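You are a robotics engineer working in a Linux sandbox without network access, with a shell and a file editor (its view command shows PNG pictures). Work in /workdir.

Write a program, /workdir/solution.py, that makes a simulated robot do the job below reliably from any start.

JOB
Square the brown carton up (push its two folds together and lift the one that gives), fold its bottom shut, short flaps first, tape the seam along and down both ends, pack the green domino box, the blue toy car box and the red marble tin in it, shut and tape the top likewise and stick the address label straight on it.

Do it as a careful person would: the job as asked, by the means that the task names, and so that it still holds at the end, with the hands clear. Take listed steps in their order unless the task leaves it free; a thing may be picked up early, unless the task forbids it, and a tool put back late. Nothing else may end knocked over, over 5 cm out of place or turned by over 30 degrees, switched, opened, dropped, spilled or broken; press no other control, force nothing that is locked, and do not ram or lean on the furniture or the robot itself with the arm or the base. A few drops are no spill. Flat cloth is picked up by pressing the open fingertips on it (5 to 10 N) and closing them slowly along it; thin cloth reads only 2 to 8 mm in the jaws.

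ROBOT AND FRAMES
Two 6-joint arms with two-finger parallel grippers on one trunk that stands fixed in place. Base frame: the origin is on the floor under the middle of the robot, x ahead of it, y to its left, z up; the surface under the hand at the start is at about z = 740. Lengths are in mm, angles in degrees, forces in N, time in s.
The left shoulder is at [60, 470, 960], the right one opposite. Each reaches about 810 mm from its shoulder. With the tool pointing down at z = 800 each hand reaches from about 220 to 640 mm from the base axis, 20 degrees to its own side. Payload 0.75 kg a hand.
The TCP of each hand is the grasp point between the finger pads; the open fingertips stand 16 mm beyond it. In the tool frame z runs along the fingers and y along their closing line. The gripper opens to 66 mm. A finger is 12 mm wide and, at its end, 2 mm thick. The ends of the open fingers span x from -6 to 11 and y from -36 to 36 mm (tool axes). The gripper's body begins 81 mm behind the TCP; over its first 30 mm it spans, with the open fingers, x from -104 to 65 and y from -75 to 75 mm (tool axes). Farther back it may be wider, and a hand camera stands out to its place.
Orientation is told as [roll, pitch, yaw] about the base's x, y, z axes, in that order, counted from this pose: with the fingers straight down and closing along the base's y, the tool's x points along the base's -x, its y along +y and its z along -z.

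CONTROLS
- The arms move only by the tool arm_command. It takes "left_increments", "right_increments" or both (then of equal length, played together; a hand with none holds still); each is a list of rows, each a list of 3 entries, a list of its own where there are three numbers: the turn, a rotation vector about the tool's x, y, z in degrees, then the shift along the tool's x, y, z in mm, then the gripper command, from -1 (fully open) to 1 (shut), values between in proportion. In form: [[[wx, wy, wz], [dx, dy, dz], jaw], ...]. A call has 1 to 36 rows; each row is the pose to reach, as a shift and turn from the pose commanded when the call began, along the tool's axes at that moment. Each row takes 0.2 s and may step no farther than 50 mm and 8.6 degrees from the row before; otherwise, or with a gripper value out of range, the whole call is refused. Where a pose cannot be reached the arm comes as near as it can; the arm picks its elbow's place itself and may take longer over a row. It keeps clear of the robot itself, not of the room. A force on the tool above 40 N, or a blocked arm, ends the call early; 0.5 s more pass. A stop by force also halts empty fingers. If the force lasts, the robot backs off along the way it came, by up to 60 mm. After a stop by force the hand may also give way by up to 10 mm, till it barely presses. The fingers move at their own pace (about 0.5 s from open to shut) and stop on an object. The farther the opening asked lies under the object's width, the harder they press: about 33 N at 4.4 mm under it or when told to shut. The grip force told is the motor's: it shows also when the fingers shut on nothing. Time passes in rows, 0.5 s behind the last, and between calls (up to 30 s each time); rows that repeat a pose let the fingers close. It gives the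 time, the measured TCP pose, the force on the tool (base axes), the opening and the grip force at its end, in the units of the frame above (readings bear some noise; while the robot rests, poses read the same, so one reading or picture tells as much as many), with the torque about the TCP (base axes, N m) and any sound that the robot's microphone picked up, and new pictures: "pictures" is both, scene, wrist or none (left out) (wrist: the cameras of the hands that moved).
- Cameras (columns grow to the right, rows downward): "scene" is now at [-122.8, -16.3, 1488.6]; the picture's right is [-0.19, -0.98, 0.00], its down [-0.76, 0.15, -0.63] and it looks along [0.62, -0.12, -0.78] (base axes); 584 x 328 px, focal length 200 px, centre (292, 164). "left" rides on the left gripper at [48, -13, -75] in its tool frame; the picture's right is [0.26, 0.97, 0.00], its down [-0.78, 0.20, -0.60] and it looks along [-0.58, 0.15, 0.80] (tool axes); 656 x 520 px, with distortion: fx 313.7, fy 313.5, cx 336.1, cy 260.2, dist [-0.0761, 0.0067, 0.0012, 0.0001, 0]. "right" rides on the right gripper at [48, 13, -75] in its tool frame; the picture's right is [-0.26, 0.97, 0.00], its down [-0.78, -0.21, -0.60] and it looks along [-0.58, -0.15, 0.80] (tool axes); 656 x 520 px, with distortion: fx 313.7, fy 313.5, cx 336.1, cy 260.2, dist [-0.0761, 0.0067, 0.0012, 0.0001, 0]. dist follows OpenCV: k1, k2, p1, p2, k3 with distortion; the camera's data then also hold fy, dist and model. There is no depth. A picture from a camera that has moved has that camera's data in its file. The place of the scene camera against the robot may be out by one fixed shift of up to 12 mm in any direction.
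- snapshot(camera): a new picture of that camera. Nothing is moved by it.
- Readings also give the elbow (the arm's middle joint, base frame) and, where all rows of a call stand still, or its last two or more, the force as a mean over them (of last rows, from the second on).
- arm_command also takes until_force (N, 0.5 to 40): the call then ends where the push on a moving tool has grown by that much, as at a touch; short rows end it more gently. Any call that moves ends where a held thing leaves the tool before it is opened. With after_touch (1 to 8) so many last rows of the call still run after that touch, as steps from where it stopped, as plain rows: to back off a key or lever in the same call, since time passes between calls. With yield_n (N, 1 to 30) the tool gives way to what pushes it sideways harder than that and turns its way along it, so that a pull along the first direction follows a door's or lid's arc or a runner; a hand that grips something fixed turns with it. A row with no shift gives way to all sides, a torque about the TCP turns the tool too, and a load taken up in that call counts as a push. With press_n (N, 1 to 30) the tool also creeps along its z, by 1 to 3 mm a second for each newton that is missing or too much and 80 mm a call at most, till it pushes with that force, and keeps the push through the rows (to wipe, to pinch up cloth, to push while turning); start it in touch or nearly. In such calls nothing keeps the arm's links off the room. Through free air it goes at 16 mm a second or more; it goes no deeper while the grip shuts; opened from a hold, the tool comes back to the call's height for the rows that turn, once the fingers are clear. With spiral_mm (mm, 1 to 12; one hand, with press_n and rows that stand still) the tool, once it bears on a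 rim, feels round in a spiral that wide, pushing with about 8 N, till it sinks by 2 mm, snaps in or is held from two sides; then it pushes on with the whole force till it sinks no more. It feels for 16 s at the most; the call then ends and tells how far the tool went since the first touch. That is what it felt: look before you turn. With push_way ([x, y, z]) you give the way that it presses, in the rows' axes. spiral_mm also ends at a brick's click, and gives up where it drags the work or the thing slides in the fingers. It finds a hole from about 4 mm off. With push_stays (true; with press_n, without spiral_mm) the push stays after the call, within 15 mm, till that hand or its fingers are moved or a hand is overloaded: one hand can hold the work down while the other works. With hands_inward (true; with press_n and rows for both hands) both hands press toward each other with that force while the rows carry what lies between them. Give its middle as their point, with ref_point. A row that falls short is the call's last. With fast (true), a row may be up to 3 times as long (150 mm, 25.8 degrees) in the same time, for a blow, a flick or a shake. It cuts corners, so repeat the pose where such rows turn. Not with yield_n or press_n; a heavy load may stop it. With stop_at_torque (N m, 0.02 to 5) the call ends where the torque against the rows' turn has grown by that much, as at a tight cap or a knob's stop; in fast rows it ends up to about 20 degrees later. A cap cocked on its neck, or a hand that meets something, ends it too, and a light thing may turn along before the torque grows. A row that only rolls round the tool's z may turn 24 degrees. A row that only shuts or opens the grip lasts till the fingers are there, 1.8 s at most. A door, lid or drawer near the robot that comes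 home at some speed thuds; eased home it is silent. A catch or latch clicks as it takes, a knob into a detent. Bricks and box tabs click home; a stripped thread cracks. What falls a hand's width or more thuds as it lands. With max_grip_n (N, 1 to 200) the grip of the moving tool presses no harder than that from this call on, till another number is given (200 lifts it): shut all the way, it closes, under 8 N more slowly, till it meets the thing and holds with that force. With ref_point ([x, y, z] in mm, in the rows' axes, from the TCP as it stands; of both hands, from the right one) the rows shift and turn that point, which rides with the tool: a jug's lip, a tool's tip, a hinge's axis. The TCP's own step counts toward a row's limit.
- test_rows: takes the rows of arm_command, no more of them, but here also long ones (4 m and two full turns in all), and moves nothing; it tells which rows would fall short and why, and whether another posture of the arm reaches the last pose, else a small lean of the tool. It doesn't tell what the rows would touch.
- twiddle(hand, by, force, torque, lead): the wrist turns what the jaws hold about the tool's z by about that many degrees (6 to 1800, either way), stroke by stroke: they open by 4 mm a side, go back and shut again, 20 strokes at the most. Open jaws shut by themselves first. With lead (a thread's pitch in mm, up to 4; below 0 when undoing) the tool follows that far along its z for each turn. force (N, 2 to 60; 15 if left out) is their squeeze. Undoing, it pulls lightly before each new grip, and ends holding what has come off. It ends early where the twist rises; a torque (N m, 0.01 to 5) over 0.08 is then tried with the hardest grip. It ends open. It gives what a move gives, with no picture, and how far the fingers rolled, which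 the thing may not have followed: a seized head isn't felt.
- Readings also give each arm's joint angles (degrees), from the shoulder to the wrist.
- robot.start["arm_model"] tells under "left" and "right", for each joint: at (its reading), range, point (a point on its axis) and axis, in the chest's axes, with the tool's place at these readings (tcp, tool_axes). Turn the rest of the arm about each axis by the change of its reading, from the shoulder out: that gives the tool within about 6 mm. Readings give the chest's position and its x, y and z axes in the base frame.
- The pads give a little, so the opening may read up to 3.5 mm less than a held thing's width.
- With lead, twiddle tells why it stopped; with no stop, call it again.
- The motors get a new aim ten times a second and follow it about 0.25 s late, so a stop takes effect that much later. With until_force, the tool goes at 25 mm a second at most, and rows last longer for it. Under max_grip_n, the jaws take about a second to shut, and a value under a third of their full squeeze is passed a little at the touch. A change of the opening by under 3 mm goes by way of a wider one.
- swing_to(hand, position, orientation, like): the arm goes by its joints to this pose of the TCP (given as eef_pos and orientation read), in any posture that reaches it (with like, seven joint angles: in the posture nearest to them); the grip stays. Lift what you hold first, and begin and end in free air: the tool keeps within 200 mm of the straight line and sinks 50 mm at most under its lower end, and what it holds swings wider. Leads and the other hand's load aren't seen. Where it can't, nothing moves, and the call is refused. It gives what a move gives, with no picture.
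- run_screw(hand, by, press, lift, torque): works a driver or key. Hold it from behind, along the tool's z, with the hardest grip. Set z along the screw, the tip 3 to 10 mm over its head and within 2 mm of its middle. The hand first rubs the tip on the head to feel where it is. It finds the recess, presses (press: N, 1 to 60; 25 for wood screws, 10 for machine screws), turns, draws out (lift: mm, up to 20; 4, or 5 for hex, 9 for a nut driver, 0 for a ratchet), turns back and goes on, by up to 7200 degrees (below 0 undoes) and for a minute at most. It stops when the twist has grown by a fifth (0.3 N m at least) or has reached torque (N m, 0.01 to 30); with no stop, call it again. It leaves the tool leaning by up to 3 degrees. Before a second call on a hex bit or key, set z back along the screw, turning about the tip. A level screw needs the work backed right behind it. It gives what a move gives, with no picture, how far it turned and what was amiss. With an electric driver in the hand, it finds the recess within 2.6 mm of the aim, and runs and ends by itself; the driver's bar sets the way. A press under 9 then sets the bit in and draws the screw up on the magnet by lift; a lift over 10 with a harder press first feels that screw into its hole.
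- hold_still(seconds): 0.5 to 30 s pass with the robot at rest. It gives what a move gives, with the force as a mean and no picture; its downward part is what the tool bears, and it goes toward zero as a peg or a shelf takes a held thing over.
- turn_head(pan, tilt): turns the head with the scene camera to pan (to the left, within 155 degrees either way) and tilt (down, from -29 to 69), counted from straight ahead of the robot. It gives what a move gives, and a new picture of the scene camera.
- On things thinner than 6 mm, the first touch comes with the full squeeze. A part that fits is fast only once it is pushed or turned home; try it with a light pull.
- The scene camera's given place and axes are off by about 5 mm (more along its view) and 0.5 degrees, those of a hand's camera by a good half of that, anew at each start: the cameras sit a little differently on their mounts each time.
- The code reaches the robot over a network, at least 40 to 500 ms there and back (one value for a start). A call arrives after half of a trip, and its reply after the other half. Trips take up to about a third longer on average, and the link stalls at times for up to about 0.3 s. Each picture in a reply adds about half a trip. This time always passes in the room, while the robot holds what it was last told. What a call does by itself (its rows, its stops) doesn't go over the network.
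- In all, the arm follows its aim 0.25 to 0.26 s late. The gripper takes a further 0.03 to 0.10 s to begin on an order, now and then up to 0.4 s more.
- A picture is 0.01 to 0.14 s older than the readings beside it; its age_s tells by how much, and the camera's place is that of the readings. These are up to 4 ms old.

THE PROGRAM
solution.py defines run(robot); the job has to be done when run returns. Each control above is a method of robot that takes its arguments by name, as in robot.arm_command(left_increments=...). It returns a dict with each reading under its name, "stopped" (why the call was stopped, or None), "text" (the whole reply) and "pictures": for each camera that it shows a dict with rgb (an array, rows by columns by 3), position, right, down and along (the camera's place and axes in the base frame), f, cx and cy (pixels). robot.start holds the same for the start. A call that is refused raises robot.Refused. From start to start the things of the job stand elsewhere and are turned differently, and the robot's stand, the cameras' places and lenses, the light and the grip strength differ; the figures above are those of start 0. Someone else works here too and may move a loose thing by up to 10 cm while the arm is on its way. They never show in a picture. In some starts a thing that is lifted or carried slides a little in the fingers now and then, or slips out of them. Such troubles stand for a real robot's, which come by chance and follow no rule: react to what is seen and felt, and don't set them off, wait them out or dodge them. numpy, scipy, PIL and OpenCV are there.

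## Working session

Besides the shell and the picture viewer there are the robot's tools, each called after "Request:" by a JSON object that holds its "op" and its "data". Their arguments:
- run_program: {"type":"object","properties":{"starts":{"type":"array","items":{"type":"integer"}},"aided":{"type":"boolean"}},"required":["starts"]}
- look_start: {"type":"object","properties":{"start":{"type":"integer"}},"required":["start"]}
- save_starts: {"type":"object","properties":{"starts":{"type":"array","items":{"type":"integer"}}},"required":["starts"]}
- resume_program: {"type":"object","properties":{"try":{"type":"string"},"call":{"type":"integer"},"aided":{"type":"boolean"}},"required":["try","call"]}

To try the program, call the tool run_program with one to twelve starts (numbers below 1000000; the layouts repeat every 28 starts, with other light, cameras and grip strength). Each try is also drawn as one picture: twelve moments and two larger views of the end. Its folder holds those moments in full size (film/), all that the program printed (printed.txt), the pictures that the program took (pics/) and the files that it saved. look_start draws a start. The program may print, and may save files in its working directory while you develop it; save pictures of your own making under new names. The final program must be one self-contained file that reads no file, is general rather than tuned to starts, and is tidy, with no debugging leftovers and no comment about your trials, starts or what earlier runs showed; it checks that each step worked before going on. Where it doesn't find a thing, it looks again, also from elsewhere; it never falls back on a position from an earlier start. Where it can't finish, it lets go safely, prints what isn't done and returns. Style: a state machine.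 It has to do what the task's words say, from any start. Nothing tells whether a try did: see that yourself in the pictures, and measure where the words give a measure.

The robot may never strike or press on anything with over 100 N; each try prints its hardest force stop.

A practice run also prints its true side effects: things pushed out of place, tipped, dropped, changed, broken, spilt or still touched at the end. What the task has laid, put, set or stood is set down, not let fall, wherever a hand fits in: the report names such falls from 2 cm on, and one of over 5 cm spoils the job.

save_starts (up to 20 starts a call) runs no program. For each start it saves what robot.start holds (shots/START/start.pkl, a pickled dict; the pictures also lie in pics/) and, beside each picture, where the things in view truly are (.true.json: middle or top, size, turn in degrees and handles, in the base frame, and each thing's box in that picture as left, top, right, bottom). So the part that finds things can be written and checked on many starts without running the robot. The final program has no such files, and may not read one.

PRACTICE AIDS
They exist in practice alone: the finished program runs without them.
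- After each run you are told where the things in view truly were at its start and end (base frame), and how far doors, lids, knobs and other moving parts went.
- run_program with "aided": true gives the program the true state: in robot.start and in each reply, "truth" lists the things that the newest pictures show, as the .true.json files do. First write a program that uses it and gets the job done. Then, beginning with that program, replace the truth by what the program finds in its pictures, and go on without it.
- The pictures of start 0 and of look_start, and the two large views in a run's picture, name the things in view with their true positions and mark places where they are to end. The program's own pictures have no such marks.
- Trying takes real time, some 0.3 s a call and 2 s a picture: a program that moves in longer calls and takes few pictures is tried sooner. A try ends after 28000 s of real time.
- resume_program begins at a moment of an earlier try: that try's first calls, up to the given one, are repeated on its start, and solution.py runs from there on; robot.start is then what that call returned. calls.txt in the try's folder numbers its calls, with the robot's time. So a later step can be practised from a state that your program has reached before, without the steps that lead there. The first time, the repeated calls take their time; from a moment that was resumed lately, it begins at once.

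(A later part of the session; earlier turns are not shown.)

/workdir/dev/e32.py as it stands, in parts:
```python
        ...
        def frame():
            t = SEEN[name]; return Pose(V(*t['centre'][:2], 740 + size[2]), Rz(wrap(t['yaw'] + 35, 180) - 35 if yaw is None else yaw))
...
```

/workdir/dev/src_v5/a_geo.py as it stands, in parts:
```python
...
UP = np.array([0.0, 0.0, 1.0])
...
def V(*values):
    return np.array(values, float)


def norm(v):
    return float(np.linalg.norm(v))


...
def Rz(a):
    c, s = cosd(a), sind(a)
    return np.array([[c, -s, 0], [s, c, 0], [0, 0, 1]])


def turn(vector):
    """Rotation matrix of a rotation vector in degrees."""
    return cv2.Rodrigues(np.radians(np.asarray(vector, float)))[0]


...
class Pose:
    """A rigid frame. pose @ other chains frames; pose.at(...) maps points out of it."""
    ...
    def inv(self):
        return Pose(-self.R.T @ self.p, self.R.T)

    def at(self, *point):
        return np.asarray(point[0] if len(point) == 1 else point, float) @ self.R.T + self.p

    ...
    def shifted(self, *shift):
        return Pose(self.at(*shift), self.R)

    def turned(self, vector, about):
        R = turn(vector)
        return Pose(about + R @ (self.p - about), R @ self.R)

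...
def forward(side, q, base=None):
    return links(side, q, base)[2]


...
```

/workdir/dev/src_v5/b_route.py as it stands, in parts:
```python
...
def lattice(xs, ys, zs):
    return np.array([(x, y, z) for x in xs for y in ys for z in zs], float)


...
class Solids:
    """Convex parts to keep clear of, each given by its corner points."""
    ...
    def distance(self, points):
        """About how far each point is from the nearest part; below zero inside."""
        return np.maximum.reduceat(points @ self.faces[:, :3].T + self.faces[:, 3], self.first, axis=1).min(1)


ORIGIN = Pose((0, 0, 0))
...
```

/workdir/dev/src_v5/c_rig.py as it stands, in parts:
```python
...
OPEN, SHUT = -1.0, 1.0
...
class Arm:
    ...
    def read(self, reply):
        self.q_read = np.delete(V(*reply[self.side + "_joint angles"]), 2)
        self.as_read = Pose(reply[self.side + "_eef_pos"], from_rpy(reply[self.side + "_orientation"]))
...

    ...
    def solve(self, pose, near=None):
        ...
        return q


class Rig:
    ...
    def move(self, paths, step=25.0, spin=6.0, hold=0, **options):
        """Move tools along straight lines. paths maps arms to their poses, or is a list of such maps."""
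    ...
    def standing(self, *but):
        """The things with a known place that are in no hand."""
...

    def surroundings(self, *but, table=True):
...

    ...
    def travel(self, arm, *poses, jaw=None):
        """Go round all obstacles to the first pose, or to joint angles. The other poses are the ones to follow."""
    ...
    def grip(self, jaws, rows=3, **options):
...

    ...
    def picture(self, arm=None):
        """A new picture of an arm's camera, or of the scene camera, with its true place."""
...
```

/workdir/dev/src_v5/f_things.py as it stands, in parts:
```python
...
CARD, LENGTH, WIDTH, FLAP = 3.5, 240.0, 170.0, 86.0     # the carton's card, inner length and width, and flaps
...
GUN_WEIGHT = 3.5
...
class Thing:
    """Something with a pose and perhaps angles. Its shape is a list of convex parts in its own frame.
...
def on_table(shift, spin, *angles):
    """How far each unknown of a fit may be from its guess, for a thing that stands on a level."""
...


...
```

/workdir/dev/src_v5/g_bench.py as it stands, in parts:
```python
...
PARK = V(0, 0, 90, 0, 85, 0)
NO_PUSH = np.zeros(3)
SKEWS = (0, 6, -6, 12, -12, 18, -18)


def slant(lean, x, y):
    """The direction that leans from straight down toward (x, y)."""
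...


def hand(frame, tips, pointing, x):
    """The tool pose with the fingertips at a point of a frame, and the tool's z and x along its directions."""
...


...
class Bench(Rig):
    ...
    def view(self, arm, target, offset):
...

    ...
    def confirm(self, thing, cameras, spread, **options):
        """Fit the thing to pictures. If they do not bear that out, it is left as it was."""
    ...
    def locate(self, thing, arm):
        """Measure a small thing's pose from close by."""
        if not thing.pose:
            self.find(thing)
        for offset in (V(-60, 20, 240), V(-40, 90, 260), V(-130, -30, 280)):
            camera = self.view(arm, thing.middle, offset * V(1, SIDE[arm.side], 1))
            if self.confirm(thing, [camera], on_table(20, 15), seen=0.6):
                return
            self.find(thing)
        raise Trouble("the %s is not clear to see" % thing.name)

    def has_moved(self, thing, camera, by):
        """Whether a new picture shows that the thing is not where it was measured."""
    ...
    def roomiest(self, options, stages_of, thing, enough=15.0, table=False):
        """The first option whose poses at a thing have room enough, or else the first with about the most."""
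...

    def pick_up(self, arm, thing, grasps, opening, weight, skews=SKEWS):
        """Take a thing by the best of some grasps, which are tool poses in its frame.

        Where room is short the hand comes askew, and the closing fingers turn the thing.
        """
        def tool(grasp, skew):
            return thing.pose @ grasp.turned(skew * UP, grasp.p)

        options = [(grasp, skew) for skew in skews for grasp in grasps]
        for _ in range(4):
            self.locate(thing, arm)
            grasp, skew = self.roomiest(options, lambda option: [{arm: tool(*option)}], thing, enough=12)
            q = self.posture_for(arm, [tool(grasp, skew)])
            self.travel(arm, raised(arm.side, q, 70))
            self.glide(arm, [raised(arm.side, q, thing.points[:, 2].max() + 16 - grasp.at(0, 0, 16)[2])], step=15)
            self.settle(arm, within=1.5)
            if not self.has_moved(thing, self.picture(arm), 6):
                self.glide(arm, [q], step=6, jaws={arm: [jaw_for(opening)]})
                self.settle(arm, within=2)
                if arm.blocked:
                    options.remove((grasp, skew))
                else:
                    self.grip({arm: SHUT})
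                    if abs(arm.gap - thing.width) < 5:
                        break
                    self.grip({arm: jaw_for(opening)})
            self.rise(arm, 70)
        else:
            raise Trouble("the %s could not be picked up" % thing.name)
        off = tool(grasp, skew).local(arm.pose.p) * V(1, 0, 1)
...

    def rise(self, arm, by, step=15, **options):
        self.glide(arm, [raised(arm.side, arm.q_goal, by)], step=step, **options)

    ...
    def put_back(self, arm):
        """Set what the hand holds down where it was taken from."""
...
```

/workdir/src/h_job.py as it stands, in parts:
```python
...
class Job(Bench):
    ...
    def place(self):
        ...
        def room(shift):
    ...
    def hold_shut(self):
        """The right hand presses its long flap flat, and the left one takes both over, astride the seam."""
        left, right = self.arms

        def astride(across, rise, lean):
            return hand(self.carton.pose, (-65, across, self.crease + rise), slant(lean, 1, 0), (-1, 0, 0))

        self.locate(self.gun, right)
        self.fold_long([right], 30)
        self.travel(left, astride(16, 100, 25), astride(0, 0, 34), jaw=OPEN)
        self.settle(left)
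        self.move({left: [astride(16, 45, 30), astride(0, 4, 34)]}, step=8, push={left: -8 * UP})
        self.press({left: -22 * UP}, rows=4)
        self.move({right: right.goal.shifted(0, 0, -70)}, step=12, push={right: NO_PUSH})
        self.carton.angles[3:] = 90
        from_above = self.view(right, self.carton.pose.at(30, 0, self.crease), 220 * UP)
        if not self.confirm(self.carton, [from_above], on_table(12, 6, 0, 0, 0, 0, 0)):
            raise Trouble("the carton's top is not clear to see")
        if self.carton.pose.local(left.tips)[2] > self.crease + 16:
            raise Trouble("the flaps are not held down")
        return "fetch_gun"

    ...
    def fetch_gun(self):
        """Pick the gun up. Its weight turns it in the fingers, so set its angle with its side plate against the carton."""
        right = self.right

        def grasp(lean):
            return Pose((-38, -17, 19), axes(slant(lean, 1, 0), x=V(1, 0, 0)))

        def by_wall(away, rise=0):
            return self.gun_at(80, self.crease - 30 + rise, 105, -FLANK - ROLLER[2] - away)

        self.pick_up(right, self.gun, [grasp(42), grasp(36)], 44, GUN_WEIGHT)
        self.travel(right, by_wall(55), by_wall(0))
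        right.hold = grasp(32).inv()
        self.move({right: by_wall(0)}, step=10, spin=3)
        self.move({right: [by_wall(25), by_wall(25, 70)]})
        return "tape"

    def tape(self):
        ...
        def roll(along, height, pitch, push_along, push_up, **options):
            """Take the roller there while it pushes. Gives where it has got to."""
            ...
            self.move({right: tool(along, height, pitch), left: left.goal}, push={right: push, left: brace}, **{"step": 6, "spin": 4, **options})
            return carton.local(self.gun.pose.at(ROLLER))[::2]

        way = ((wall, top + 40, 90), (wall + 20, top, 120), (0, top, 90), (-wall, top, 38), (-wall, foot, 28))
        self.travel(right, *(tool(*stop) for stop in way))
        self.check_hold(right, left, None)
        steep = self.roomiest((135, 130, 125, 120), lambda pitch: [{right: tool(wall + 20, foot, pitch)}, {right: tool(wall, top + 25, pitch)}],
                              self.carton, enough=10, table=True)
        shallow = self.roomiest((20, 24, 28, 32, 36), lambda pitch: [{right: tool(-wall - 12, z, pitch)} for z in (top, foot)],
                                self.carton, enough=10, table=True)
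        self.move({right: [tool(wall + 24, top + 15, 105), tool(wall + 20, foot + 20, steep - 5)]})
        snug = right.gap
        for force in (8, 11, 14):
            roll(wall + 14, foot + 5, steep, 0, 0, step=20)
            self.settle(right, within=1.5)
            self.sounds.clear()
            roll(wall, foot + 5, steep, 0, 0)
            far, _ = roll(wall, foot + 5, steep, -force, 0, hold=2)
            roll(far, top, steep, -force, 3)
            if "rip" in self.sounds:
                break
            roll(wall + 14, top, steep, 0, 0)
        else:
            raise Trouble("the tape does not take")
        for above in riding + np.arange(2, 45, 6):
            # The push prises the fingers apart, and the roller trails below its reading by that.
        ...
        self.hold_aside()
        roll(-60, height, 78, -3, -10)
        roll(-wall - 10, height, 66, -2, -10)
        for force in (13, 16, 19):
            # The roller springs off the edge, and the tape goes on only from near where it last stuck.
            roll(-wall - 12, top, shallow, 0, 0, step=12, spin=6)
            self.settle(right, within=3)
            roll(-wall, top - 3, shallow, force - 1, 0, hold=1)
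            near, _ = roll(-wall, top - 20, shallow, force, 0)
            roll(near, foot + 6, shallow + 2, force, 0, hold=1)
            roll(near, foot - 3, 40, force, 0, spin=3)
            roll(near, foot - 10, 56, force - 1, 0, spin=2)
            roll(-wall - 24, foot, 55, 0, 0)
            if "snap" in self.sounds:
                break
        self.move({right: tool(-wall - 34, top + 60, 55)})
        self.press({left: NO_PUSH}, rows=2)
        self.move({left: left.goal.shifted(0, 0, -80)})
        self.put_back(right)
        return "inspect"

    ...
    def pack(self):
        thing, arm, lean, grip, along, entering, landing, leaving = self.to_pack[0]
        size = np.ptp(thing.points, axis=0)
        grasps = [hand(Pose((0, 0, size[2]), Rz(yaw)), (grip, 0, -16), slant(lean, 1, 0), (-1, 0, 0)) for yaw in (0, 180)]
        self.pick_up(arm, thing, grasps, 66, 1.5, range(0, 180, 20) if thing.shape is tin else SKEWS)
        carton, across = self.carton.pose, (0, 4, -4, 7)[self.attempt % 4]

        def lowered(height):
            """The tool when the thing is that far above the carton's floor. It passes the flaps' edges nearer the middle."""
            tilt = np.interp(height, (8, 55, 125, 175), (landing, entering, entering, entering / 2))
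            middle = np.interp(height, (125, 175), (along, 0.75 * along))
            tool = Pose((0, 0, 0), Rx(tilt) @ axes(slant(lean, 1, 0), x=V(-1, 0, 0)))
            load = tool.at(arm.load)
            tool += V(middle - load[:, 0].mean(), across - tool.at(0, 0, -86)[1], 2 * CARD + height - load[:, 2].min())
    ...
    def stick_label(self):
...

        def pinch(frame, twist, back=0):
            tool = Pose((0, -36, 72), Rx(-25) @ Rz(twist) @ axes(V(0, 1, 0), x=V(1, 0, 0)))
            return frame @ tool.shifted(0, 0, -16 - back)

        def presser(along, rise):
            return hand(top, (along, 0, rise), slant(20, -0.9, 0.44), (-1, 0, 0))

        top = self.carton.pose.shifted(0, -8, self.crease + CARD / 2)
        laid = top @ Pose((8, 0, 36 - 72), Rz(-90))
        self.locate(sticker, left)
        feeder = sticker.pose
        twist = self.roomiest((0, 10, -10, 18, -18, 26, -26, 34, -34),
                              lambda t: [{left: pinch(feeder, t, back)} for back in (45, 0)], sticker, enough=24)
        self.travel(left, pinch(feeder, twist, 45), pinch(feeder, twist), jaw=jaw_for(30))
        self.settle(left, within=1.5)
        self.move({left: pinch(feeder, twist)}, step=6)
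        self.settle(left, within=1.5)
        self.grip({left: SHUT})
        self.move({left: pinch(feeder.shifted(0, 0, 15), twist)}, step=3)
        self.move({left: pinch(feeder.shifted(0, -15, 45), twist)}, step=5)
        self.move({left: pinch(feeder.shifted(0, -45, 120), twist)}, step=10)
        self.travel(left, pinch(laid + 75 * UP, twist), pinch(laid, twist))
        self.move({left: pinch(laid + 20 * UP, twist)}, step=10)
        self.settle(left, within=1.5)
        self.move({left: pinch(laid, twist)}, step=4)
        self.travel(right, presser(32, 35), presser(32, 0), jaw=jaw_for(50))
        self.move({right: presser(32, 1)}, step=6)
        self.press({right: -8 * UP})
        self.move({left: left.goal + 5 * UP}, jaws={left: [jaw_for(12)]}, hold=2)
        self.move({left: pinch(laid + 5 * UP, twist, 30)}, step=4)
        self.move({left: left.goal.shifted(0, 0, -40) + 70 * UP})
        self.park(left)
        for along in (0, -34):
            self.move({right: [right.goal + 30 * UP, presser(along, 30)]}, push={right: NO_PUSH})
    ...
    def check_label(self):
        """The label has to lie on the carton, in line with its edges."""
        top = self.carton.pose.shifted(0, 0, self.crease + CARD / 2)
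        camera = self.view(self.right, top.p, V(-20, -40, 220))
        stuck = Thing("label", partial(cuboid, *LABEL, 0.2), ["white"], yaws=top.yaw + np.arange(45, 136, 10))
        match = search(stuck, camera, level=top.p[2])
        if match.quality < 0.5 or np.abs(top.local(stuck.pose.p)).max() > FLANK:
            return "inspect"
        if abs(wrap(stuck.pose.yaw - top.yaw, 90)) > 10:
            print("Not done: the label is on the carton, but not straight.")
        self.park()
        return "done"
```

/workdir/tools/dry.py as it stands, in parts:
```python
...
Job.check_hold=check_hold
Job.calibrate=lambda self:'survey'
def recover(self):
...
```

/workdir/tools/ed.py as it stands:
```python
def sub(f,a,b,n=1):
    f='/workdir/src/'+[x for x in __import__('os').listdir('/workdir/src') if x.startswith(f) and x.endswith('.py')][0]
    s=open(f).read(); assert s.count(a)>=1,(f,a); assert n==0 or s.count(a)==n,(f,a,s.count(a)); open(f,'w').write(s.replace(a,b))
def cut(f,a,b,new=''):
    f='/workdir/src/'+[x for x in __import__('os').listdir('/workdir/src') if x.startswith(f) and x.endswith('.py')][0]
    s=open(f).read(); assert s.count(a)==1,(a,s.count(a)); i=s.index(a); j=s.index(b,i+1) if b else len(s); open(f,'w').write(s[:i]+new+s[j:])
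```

View /workdir/view/a.png

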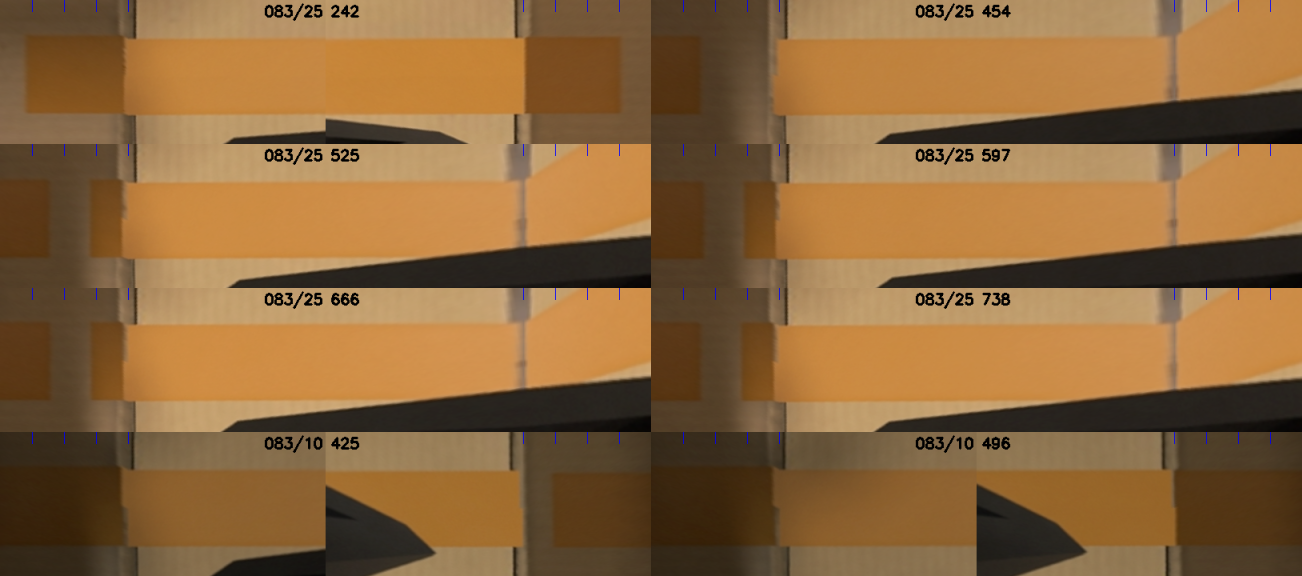

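```bash
cd /workdir && cat > /tmp/e.py <<'EOF'
exec(open('/workdir/tools/ed.py').read())
# tape
sub('h', '''        shallow = self.roomiest((20, 24, 28, 32, 36), lambda pitch: [{right: tool(-wall - 12, z, pitch)} for z in (top, foot)],
                                self.carton, enough=10, table=True)
''', '''        shallow = self.roomiest(range(6, 31, 4), lambda pitch: [{right: tool(-wall - 12, top - depth, pitch + depth / 3)} for depth in (0, 33)],
                                self.carton, enough=10, table=True)
''')
sub('h', '''        for force in (8, 11, 14):
            roll(wall + 14, foot + 5, steep, 0, 0, step=20)''', '''        for force in (10, 13, 16):
            roll(wall + 14, foot + 8, steep, 0, 0, step=20)''')
sub('h', '''            roll(wall, foot + 5, steep, 0, 0)
            far, _ = roll(wall, foot + 5, steep, -force, 0, hold=2)''', '''            roll(wall, foot + 8, steep, 0, 0)
            far, _ = roll(wall, foot + 8, steep, -force, 0, hold=2)''')
sub('h', '''            near, _ = roll(-wall, top - 20, shallow, force, 0)
            roll(near, foot + 6, shallow + 2, force, 0, hold=1)
            roll(near, foot - 3, 40, force, 0, spin=3)
            roll(near, foot - 10, 56, force - 1, 0, spin=2)
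''', '''            near, _ = roll(-wall, top - 18, shallow + 6, force, 0)
            roll(near, top - 33, shallow + 11, force, 0, hold=1)
            roll(near, foot + 3, 40, force, 0, spin=3)
            roll(near, foot - 4, 56, force - 1, 0, spin=2)
''')
# label
sub('h', '''        top = self.carton.pose.shifted(0, -8, self.crease + CARD / 2)
        laid = top @ Pose((8, 0, 36 - 72), Rz(-90))
        self.locate(sticker, left)
''', '''        self.locate(sticker, left)
''')
sub('h', '''        self.travel(left, pinch(laid + 75 * UP, twist), pinch(laid, twist))
''', '''        left.held, left.hold, self.taken_at = Thing("label", label, ["white"]), pinch(ORIGIN, twist).inv(), taken_at
        for _ in range(3):
            top = self.carton.pose.shifted(0, -8, self.crease + CARD / 2)
            laid = top @ Pose((8, 0, 36 - 72), Rz(-90))
            self.travel(left, pinch(laid + 75 * UP, twist), pinch(laid, twist))
            if not self.has_moved(self.carton, self.picture(), 10):
                break
''')
sub('h', '''        self.grip({left: SHUT})
        self.move({left: pinch(feeder.shifted(0, 0, 15)''', '''        self.grip({left: SHUT})
        taken_at = left.q
        self.move({left: pinch(feeder.shifted(0, 0, 15)''')
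sub('h', '''        self.travel(right, presser(32, 35)''', '''        left.held = None
        self.travel(right, presser(32, 35)''')
sub('h', '''        top = self.carton.pose.shifted(0, 0, self.crease + CARD / 2)
        camera = self.view(self.right, top.p, V(-20, -40, 220))
''', '''        camera = self.view(self.right, self.carton.pose.at(0, 0, self.crease), V(-20, -40, 260))
        self.confirm(self.carton, [camera], on_table(15, 8, *0 * self.carton.angles))
        top = self.carton.pose.shifted(0, 0, self.crease + CARD / 2)
''')
# goods
sub('h', '''        self.pick_up(arm, thing, grasps, 66, 1.5, range(0, 180, 20) if thing.shape is tin else SKEWS)
''', '''        if thing.shape is tin:
            grasps = [grasp.turned(yaw * UP, grasp.p) for yaw in range(0, 180, 20) for grasp in grasps]
        self.locate(thing, arm)
        if self.room_to_take(arm, thing, thing.pose, grasps) < 8 and self.attempt < 2:
            self.draw_out(arm, thing, grasps)
        self.pick_up(arm, thing, grasps, 66, 1.5)
''')
sub('h', '''        self.pick_up(right, self.gun, [grasp(42), grasp(36)], 44, GUN_WEIGHT)
''', '''        self.locate(self.gun, right)
        self.pick_up(right, self.gun, [grasp(42), grasp(36)], 44, GUN_WEIGHT, (0, 6, -6, 12, -12, 18, -18))
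''')
sub('g', '''SKEWS = (0, 6, -6, 12, -12, 18, -18)
''', '')
sub('g', '''weight, skews=SKEWS):
        """Take a thing by the best of some grasps, which are tool poses in its frame.

        Where room is short the hand comes askew, and the closing fingers turn the thing.
''', '''weight, skews=(0,)):
        """Take a thing that has just been located by the best of some grasps, which are tool poses in its frame.

        Where room is short the hand may come askew to a narrow handle, which the closing fingers then turn.
''')
sub('g', '''        for _ in range(4):
            self.locate(thing, arm)
            grasp, skew''', '''        for attempt in range(4):
            if attempt:
                self.locate(thing, arm)
            grasp, skew''')
sub('g', '''                if arm.blocked:
                    options.remove((grasp, skew))
''', '''                if arm.blocked:
                    options.append(options.pop(options.index((grasp, skew))))
''')
sub('g', '''    def rise(self, arm, by''', '''    def room_to_take(self, arm, thing, pose, grasps):
        solids = Solids(self.surroundings(thing, table=False))
        return max(self.room([{arm: pose @ grasp}], solids) for grasp in grasps)

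    def draw_out(self, arm, thing, grasps):
        """Take a box by one of its ends, and set it down close by where the hand has room for one of these grasps."""
        length, _, height = np.ptp(thing.points, axis=0)
        ends = [hand(Pose((0, 0, height), Rz(yaw)), (end * (length / 2 - inset), 0, -16), slant(lean, -end, 0), (-1, 0, 0))
                for inset, lean in ((35, 10), (22, 20), (14, 32)) for end in (-1, 1) for yaw in (0, 180)]
        self.pick_up(arm, thing, ends, 66, 1.5)
        start, grasp = forward(arm.side, self.taken_at) @ arm.hold, arm.hold.inv()
        start, solids = place(*start.p[:2], start.yaw), Solids(self.surroundings(table=False))
        moves = sorted(product(range(-25, 101, 25), range(-100, 101, 25), (0, 25, -25)), key=norm)
        for pose in (place(start.p[0] + x, start.p[1] + y, start.yaw + yaw) for x, y, yaw in moves):
            if pose.p[0] > min(start.p[0], 400) - 1 and solids.distance(pose.at(thing.points)).min() > 15 \\
                    and self.room_to_take(arm, thing, pose, [grasp]) > 12 and self.room_to_take(arm, thing, pose, grasps) > 18:
                self.taken_at = arm.solve(pose @ grasp)
                break
        self.put_back(arm)
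        self.locate(thing, arm)

    def rise(self, arm, by''')
sub('g', '''        """Measure a small thing's pose from close by."""''', '''        """Measure a small thing's pose from close by, and those of its neighbours."""''')
sub('g', '''            if self.confirm(thing, [camera], on_table(20, 15), seen=0.6):
                return
''', '''            if self.confirm(thing, [camera], on_table(20, 15), seen=0.6):
                for other in self.standing(thing):
                    if not len(other.angles) and norm(other.middle - thing.middle) < 200:
                        self.confirm(other, [camera], on_table(12, 8), seen=0.7)
                return
''')
EOF
python3 /tmp/e.py && grep -n "def turned" -A5 src/a_geo.py
```

```text
120:    def turned(self, vector, about):
121-        R = turn(vector)
122-        return Pose(about + R @ (self.p - about), R @ self.R)
123-
124-    def blend(self, other, t):
125-        return Pose(self.p + t * (other.p - self.p), self.R @ turn(t * turn_of(self.R.T @ other.R)))
```

```bash
cd /workdir && cat > /tmp/e.py <<'EOF'
exec(open('/workdir/tools/ed.py').read())
sub('g', '''        length, _, height = np.ptp(thing.points, axis=0)
        ends''', '''        length, width, height = np.ptp(thing.points, axis=0)
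        outline = lattice(np.linspace(-length, length, 8) / 2, (-width / 2, width / 2), (height,))
        ends''')
sub('g', '''        start, grasp = forward(arm.side, self.taken_at) @ arm.hold, arm.hold.inv()
        start, solids = place(*start.p[:2], start.yaw), Solids(self.surroundings(table=False))
        moves = sorted(product(range(-25, 101, 25), range(-100, 101, 25), (0, 25, -25)), key=norm)
        for pose in (place(start.p[0] + x, start.p[1] + y, start.yaw + yaw) for x, y, yaw in moves):
            if pose.p[0] > min(start.p[0], 400) - 1 and solids.distance(pose.at(thing.points)).min() > 15 \\
                    and self.room_to_take(arm, thing, pose, [grasp]) > 12 and self.room_to_take(arm, thing, pose, grasps) > 18:
                self.taken_at = arm.solve(pose @ grasp)
                break
''', '''        start, grasp, solids = thing.pose, arm.hold.inv(), Solids(self.surroundings(table=False))
        for x, y, yaw in sorted(product(range(-50, 101, 25), range(-100, 101, 25), (0, 25, -25)), key=norm):
            pose = place(start.p[0] + x, start.p[1] + y, start.yaw + yaw)
            if pose.p[0] > min(start.p[0] - 1, WELL_ON_TABLE) and solids.distance(pose.at(outline)).min() > 15:
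                if self.room_to_take(arm, thing, pose, [grasp]) > 12 and self.room_to_take(arm, thing, pose, grasps) > 18:
                    self.taken_at = arm.solve(pose @ grasp)
                    break
''')
sub('g', '''NO_PUSH = np.zeros(3)
''', '''NO_PUSH = np.zeros(3)
WELL_ON_TABLE = 400     # the table's near edge is less far ahead than this by half a box
''')
sub('h', '''        if thing.shape is tin:
            grasps = [grasp.turned(yaw * UP, grasp.p) for yaw in range(0, 180, 20) for grasp in grasps]
        self.locate(thing, arm)
        if self.room_to_take(arm, thing, thing.pose, grasps) < 8 and self.attempt < 2:
''', '''        self.locate(thing, arm)
        if thing.shape is tin:
            grasps = [grasp.turned(yaw * UP, grasp.p) for yaw in range(0, 180, 20) for grasp in grasps]
        elif self.room_to_take(arm, thing, thing.pose, grasps) < 8:
''')
sub('h', '''        self.locate(sticker, left)
        feeder''', '''        self.locate(sticker, left)
        self.carton.print_colours = ["white"]
        feeder''')
EOF
python3 /tmp/e.py && sed -i 's/^Job.calibrate=/_do=Job.draw_out\ndef draw_out(self,arm,thing,g):\n    a=thing.pose; _do(self,arm,thing,g); print("draw",CUR["s"],thing.name,(thing.pose.p-a.p)[:2],round(wrap(thing.pose.yaw-a.yaw)),round(self.room_to_take(arm,thing,thing.pose,g)))\nJob.draw_out=draw_out\nJob.calibrate=/' tools/dry.py && time python3 tools/dry.py 2>&1 | tail -60
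```

```text
draw 6 domino box [-0.  0.] 0 1
draw 24 toy car box [28. -6.] 0 22
draw 5 domino box [78. -4.] -25 22
draw 17 domino box [-0.  0.] 0 5
pack^3 l label 0@6 1@26 2@4 2@19 3@27 4@25 (6) | self.pick_up(arm, thing, grasps, 66, 1.5)
loosen l domino box 1@20 5@6 (2) | hands = self.lift_fold(FLAT, 40, (7, 9.5, 5, 13, 7)[self.att
turn_over l label 6@8 (1) | self.carry(partial(self.on_walls, FLANK, twists), way)
pack^2 l label 2@17 (1) | self.pick_up(arm, thing, grasps, 66, 1.5)
square l domino box 1@20 (1) | hands = self.lift_fold(start, 88, 20, 20)
fetch_gun r card 5@22 (1) | self.pick_up(right, self.gun, [grasp(42), grasp(36)], 44, GU
fetch_gun^ r card 3@22 (1) | self.pick_up(right, self.gun, [grasp(42), grasp(36)], 44, GU
real	9m4.385s
user	17m27.709s
sys	0m10.790s
```

```bash
cd /workdir && wc -l src/* && cat src/g_bench.py
```

```text
   220 src/a_geo.py
   108 src/b_route.py
   304 src/c_rig.py
   105 src/d_cam.py
   151 src/e_calib.py
   208 src/f_things.py
   234 src/g_bench.py
   684 src/h_job.py
    36 src/y_run.py
  2050 total

# ---------------------------------------------------------------- looking, picking up and putting down

PARK = V(0, 0, 90, 0, 85, 0)
NO_PUSH = np.zeros(3)
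WELL_ON_TABLE = 400     # the table's near edge is less far ahead than this by half a box


def slant(lean, x, y):
    """The direction that leans from straight down toward (x, y)."""
    return V(x * sind(lean), y * sind(lean), -cosd(lean))


def hand(frame, tips, pointing, x):
    """The tool pose with the fingertips at a point of a frame, and the tool's z and x along its directions."""
    return frame @ Pose(tips, axes(pointing, x=V(*x))).shifted(0, 0, -16)


def place(x, y, yaw):
    return Pose((x, y, TABLE), Rz(yaw))


class Bench(Rig):
    """The robot with its skills for any loose thing."""

    @property
    def free_arms(self):
        return [arm for arm in self.arms if not arm.push.any()]

    def park(self, *arms):
        for arm in arms or self.free_arms:
            self.travel(arm, PARK, jaw=None if arm.held else OPEN)

    def view(self, arm, target, offset):
        self.point_camera(arm, target, offset)
        return self.picture(arm)

    def point_camera(self, arm, target, offset):
        """Bring a hand camera to about that offset from the target, with the target clear of the fingers."""
        obstacles = self.obstacles(arm)
        home = unit(SHOULDER[arm.side] + V(150, 0, 250) - target - offset)
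        for eye in target + offset + np.outer((0, 35, 70, 110, 160), home):
            options = []
            for spin in range(0, 360, 15):
                camera = Pose(eye, axes(target - eye, x=V(0, 1, 0.01)) @ Rz(spin) @ Rx(-18))
                options += [q for q in postures(arm.side, camera @ arm.mount.inv())[:1] if slack(q) > 6 and q[4] > 18]
            options.sort(key=lambda q: joint_length(q, V(*q[:3], 0, 70, 0)) + 0.5 * joint_length(q, arm.q_goal))
            for q in options:
                if clearance(arm, q, obstacles) > 30:
                    return self.travel(arm, q, jaw=None if arm.held else OPEN)
        raise Trouble("the %s camera cannot get a view" % arm.side)

    def in_the_way(self, thing):
        """Parts of other things that could be taken for this one."""
        return [part for other in self.things if other.pose and other is not thing
                and set(other.colours) & set(thing.colours + ["orange"] * ("brown" in thing.colours)) for part in other.parts()]

    def confirm(self, thing, cameras, spread, **options):
        """Fit the thing to pictures. If they do not bear that out, it is left as it was."""
        return self.confirm_best(thing, cameras, [(thing.angles, spread)], **options)

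    def confirm_best(self, thing, cameras, guesses, seen=0.3, coarsest=16):
        """The same from several guesses, each of them angles and a spread."""
        before, results = thing.pose, [(0.6, thing.pose, thing.angles)]
        for angles, spread in guesses:
            thing.pose, thing.angles = before, angles
            match = fit(thing, cameras, spread, self.in_the_way(thing), coarsest)
            results.append((match.quality * (match.seen >= seen), thing.pose, thing.angles))
        _, thing.pose, thing.angles = max(results, key=lambda result: result[0])
        return thing.pose is not before

    def spot(self, thing, camera):
        """Search one picture for the thing. If it is not there, it is left as it was."""
        before = thing.pose
        match = search(thing, camera, self.in_the_way(thing))
        if match.quality < 0.6 or match.seen < 0.45:
            thing.pose = before
        return thing.pose is not before

    def find(self, thing, scene=None):
        """Search the whole table: from the head, and then from both hands at several places."""
        if scene is None:
            self.park()
        if self.spot(thing, scene or self.picture()):
            return
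        for arm, x, y in ((self.left, 450, 230), (self.right, 450, -400), (self.left, 450, -30), (self.right, 600, -150),
                          (self.left, 300, 200), (self.right, 300, -300)):
            if arm in self.free_arms:
                if self.spot(thing, self.view(arm, V(x, y, TABLE), V(-60, 60 * SIDE[arm.side], 430))):
                    return
                self.park(arm)
        raise Trouble("the %s is not to be found" % thing.name)

    def locate(self, thing, arm):
        """Measure a small thing's pose from close by, and those of its neighbours."""
        if not thing.pose:
            self.find(thing)
        for offset in (V(-60, 20, 240), V(-40, 90, 260), V(-130, -30, 280)):
            camera = self.view(arm, thing.middle, offset * V(1, SIDE[arm.side], 1))
            if self.confirm(thing, [camera], on_table(20, 15), seen=0.6):
                for other in self.standing(thing):
                    if not len(other.angles) and norm(other.middle - thing.middle) < 200:
                        self.confirm(other, [camera], on_table(12, 8), seen=0.7)
                return
            self.find(thing)
        raise Trouble("the %s is not clear to see" % thing.name)

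    def has_moved(self, thing, camera, by):
        """Whether a new picture shows that the thing is not where it was measured."""
        before, spread, others = thing.pose, on_table(by, 0.6 * by, *0 * thing.angles), self.in_the_way(thing)
        unmoved, match = (fit(thing, [camera], spread, others, coarsest) for coarsest in (0, 16))
        shift = np.linalg.norm(thing.pose.at(thing.points) - before.at(thing.points), axis=1).max()
        if shift < by or match.quality < max(0.6, unmoved.quality + 0.05):
            thing.pose = before
        return match.seen > 0.15 and (thing.pose is not before or max(match.quality, unmoved.quality) < 0.45)

    def room(self, stages, solids):
        """The least clearance over poses of the hands; far below zero if one is out of reach."""
        least = 1e3
        for arm in stages[0]:
            try:
                q = self.posture_for(arm, [stage[arm] for stage in stages])
            except OutOfReach:
                return -1e3
            for stage in stages:
                q = nearest_posture(arm.side, stage[arm], q)
                least = min(least, clearance(arm, q, solids), 1.5 * abs(q[4]), 5 * slack(q), 35 * arm.reserve(q))
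        return least

    def roomiest(self, options, stages_of, thing, enough=15.0, table=False):
        """The first option whose poses at a thing have room enough, or else the first with about the most."""
        rooms, solids = [], Solids(self.surroundings(thing, table=table))
        for option in options:
            rooms.append((self.room(stages_of(option), solids), option))
            if rooms[-1][0] >= enough:
                return option
        best = max(room for room, _ in rooms)
        return next(option for room, option in rooms if room > best - 2)

    def pick_up(self, arm, thing, grasps, opening, weight, skews=(0,)):
        """Take a thing that has just been located by the best of some grasps, which are tool poses in its frame.

        Where room is short the hand may come askew to a narrow handle, which the closing fingers then turn.
        """
        def tool(grasp, skew):
            return thing.pose @ grasp.turned(skew * UP, grasp.p)

        options = [(grasp, skew) for skew in skews for grasp in grasps]
        for attempt in range(4):
            if attempt:
                self.locate(thing, arm)
            grasp, skew = self.roomiest(options, lambda option: [{arm: tool(*option)}], thing, enough=12)
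            q = self.posture_for(arm, [tool(grasp, skew)])
            self.travel(arm, raised(arm.side, q, 70))
            self.glide(arm, [raised(arm.side, q, thing.points[:, 2].max() + 16 - grasp.at(0, 0, 16)[2])], step=15)
            self.settle(arm, within=1.5)
            if not self.has_moved(thing, self.picture(arm), 6):
                self.glide(arm, [q], step=6, jaws={arm: [jaw_for(opening)]})
                self.settle(arm, within=2)
                if arm.blocked:
                    options.append(options.pop(options.index((grasp, skew))))
                else:
                    self.grip({arm: SHUT})
                    if abs(arm.gap - thing.width) < 5:
                        break
                    self.grip({arm: jaw_for(opening)})
            self.rise(arm, 70)
        else:
            raise Trouble("the %s could not be picked up" % thing.name)
        off = tool(grasp, skew).local(arm.pose.p) * V(1, 0, 1)
        arm.held, arm.hold, self.taken_at = thing, grasp.shifted(*off).inv(), arm.q
        self.rise(arm, 20, step=5, push={arm: weight * UP})
        self.rise(arm, 50)

    def room_to_take(self, arm, thing, pose, grasps):
        solids = Solids(self.surroundings(thing, table=False))
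        return max(self.room([{arm: pose @ grasp}], solids) for grasp in grasps)

    def draw_out(self, arm, thing, grasps):
        """Take a box by one of its ends, and set it down close by where the hand has room for one of these grasps."""
        length, width, height = np.ptp(thing.points, axis=0)
        outline = lattice(np.linspace(-length, length, 8) / 2, (-width / 2, width / 2), (height,))
        ends = [hand(Pose((0, 0, height), Rz(yaw)), (end * (length / 2 - inset), 0, -16), slant(lean, -end, 0), (-1, 0, 0))
                for inset, lean in ((35, 10), (22, 20), (14, 32)) for end in (-1, 1) for yaw in (0, 180)]
        self.pick_up(arm, thing, ends, 66, 1.5)
        start, grasp, solids = thing.pose, arm.hold.inv(), Solids(self.surroundings(table=False))
        for x, y, yaw in sorted(product(range(-50, 101, 25), range(-100, 101, 25), (0, 25, -25)), key=norm):
            pose = place(start.p[0] + x, start.p[1] + y, start.yaw + yaw)
            if pose.p[0] > min(start.p[0] - 1, WELL_ON_TABLE) and solids.distance(pose.at(outline)).min() > 15:
                if self.room_to_take(arm, thing, pose, [grasp]) > 12 and self.room_to_take(arm, thing, pose, grasps) > 18:
                    self.taken_at = arm.solve(pose @ grasp)
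                    break
        self.put_back(arm)
        self.locate(thing, arm)

    def rise(self, arm, by, step=15, **options):
        self.glide(arm, [raised(arm.side, arm.q_goal, by)], step=step, **options)

    def check_hold(self, arm, *viewers):
        """See whether the thing has slid or turned in the fingers, and allow for that."""
        thing = arm.held
        if arm.gap < thing.width / 2:
            raise Trouble("the %s has slipped out of the hand" % thing.name)
        if self.confirm(thing, [self.picture(viewer) for viewer in viewers], V(0, 10, 0, 10, 0, 6)):
            arm.hold = arm.pose.inv() @ thing.pose

    def let_go(self, arm):
        thing, arm.held = arm.held, None
        thing.pose = place(*thing.pose.p[:2], thing.pose.yaw)
        self.grip({arm: jaw_for(thing.width + 12)})

    def put_back(self, arm):
        """Set what the hand holds down where it was taken from."""
        self.travel(arm, raised(arm.side, self.taken_at, 70))
        self.rise(arm, -56)
        self.settle(arm)
        self.rise(arm, -15, step=3, push={arm: NO_PUSH})
        self.let_go(arm)
        self.rise(arm, 80)

    def back_off(self):
        """Stop pushing, put down what is held, and get the hands clear."""
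        for arm in self.arms:
            if arm.held and arm.gap < arm.held.width / 2:
                arm.held.pose, arm.held = None, None
            if clearance(arm, arm.q, self.obstacles(arm)) < 25:
                if not arm.held and arm.gap < 30:
                    self.grip({arm: jaw_for(min(arm.gap + 20, 36))})
                away = arm.goal.shifted(0, 0, -25)
                self.move({arm: [within_reach(arm.side, away + z * UP) for z in (5, 60)]}, step=10, push={arm: NO_PUSH})
        for arm in self.arms:
            if arm.held:
                self.put_back(arm)
        self.park()
```

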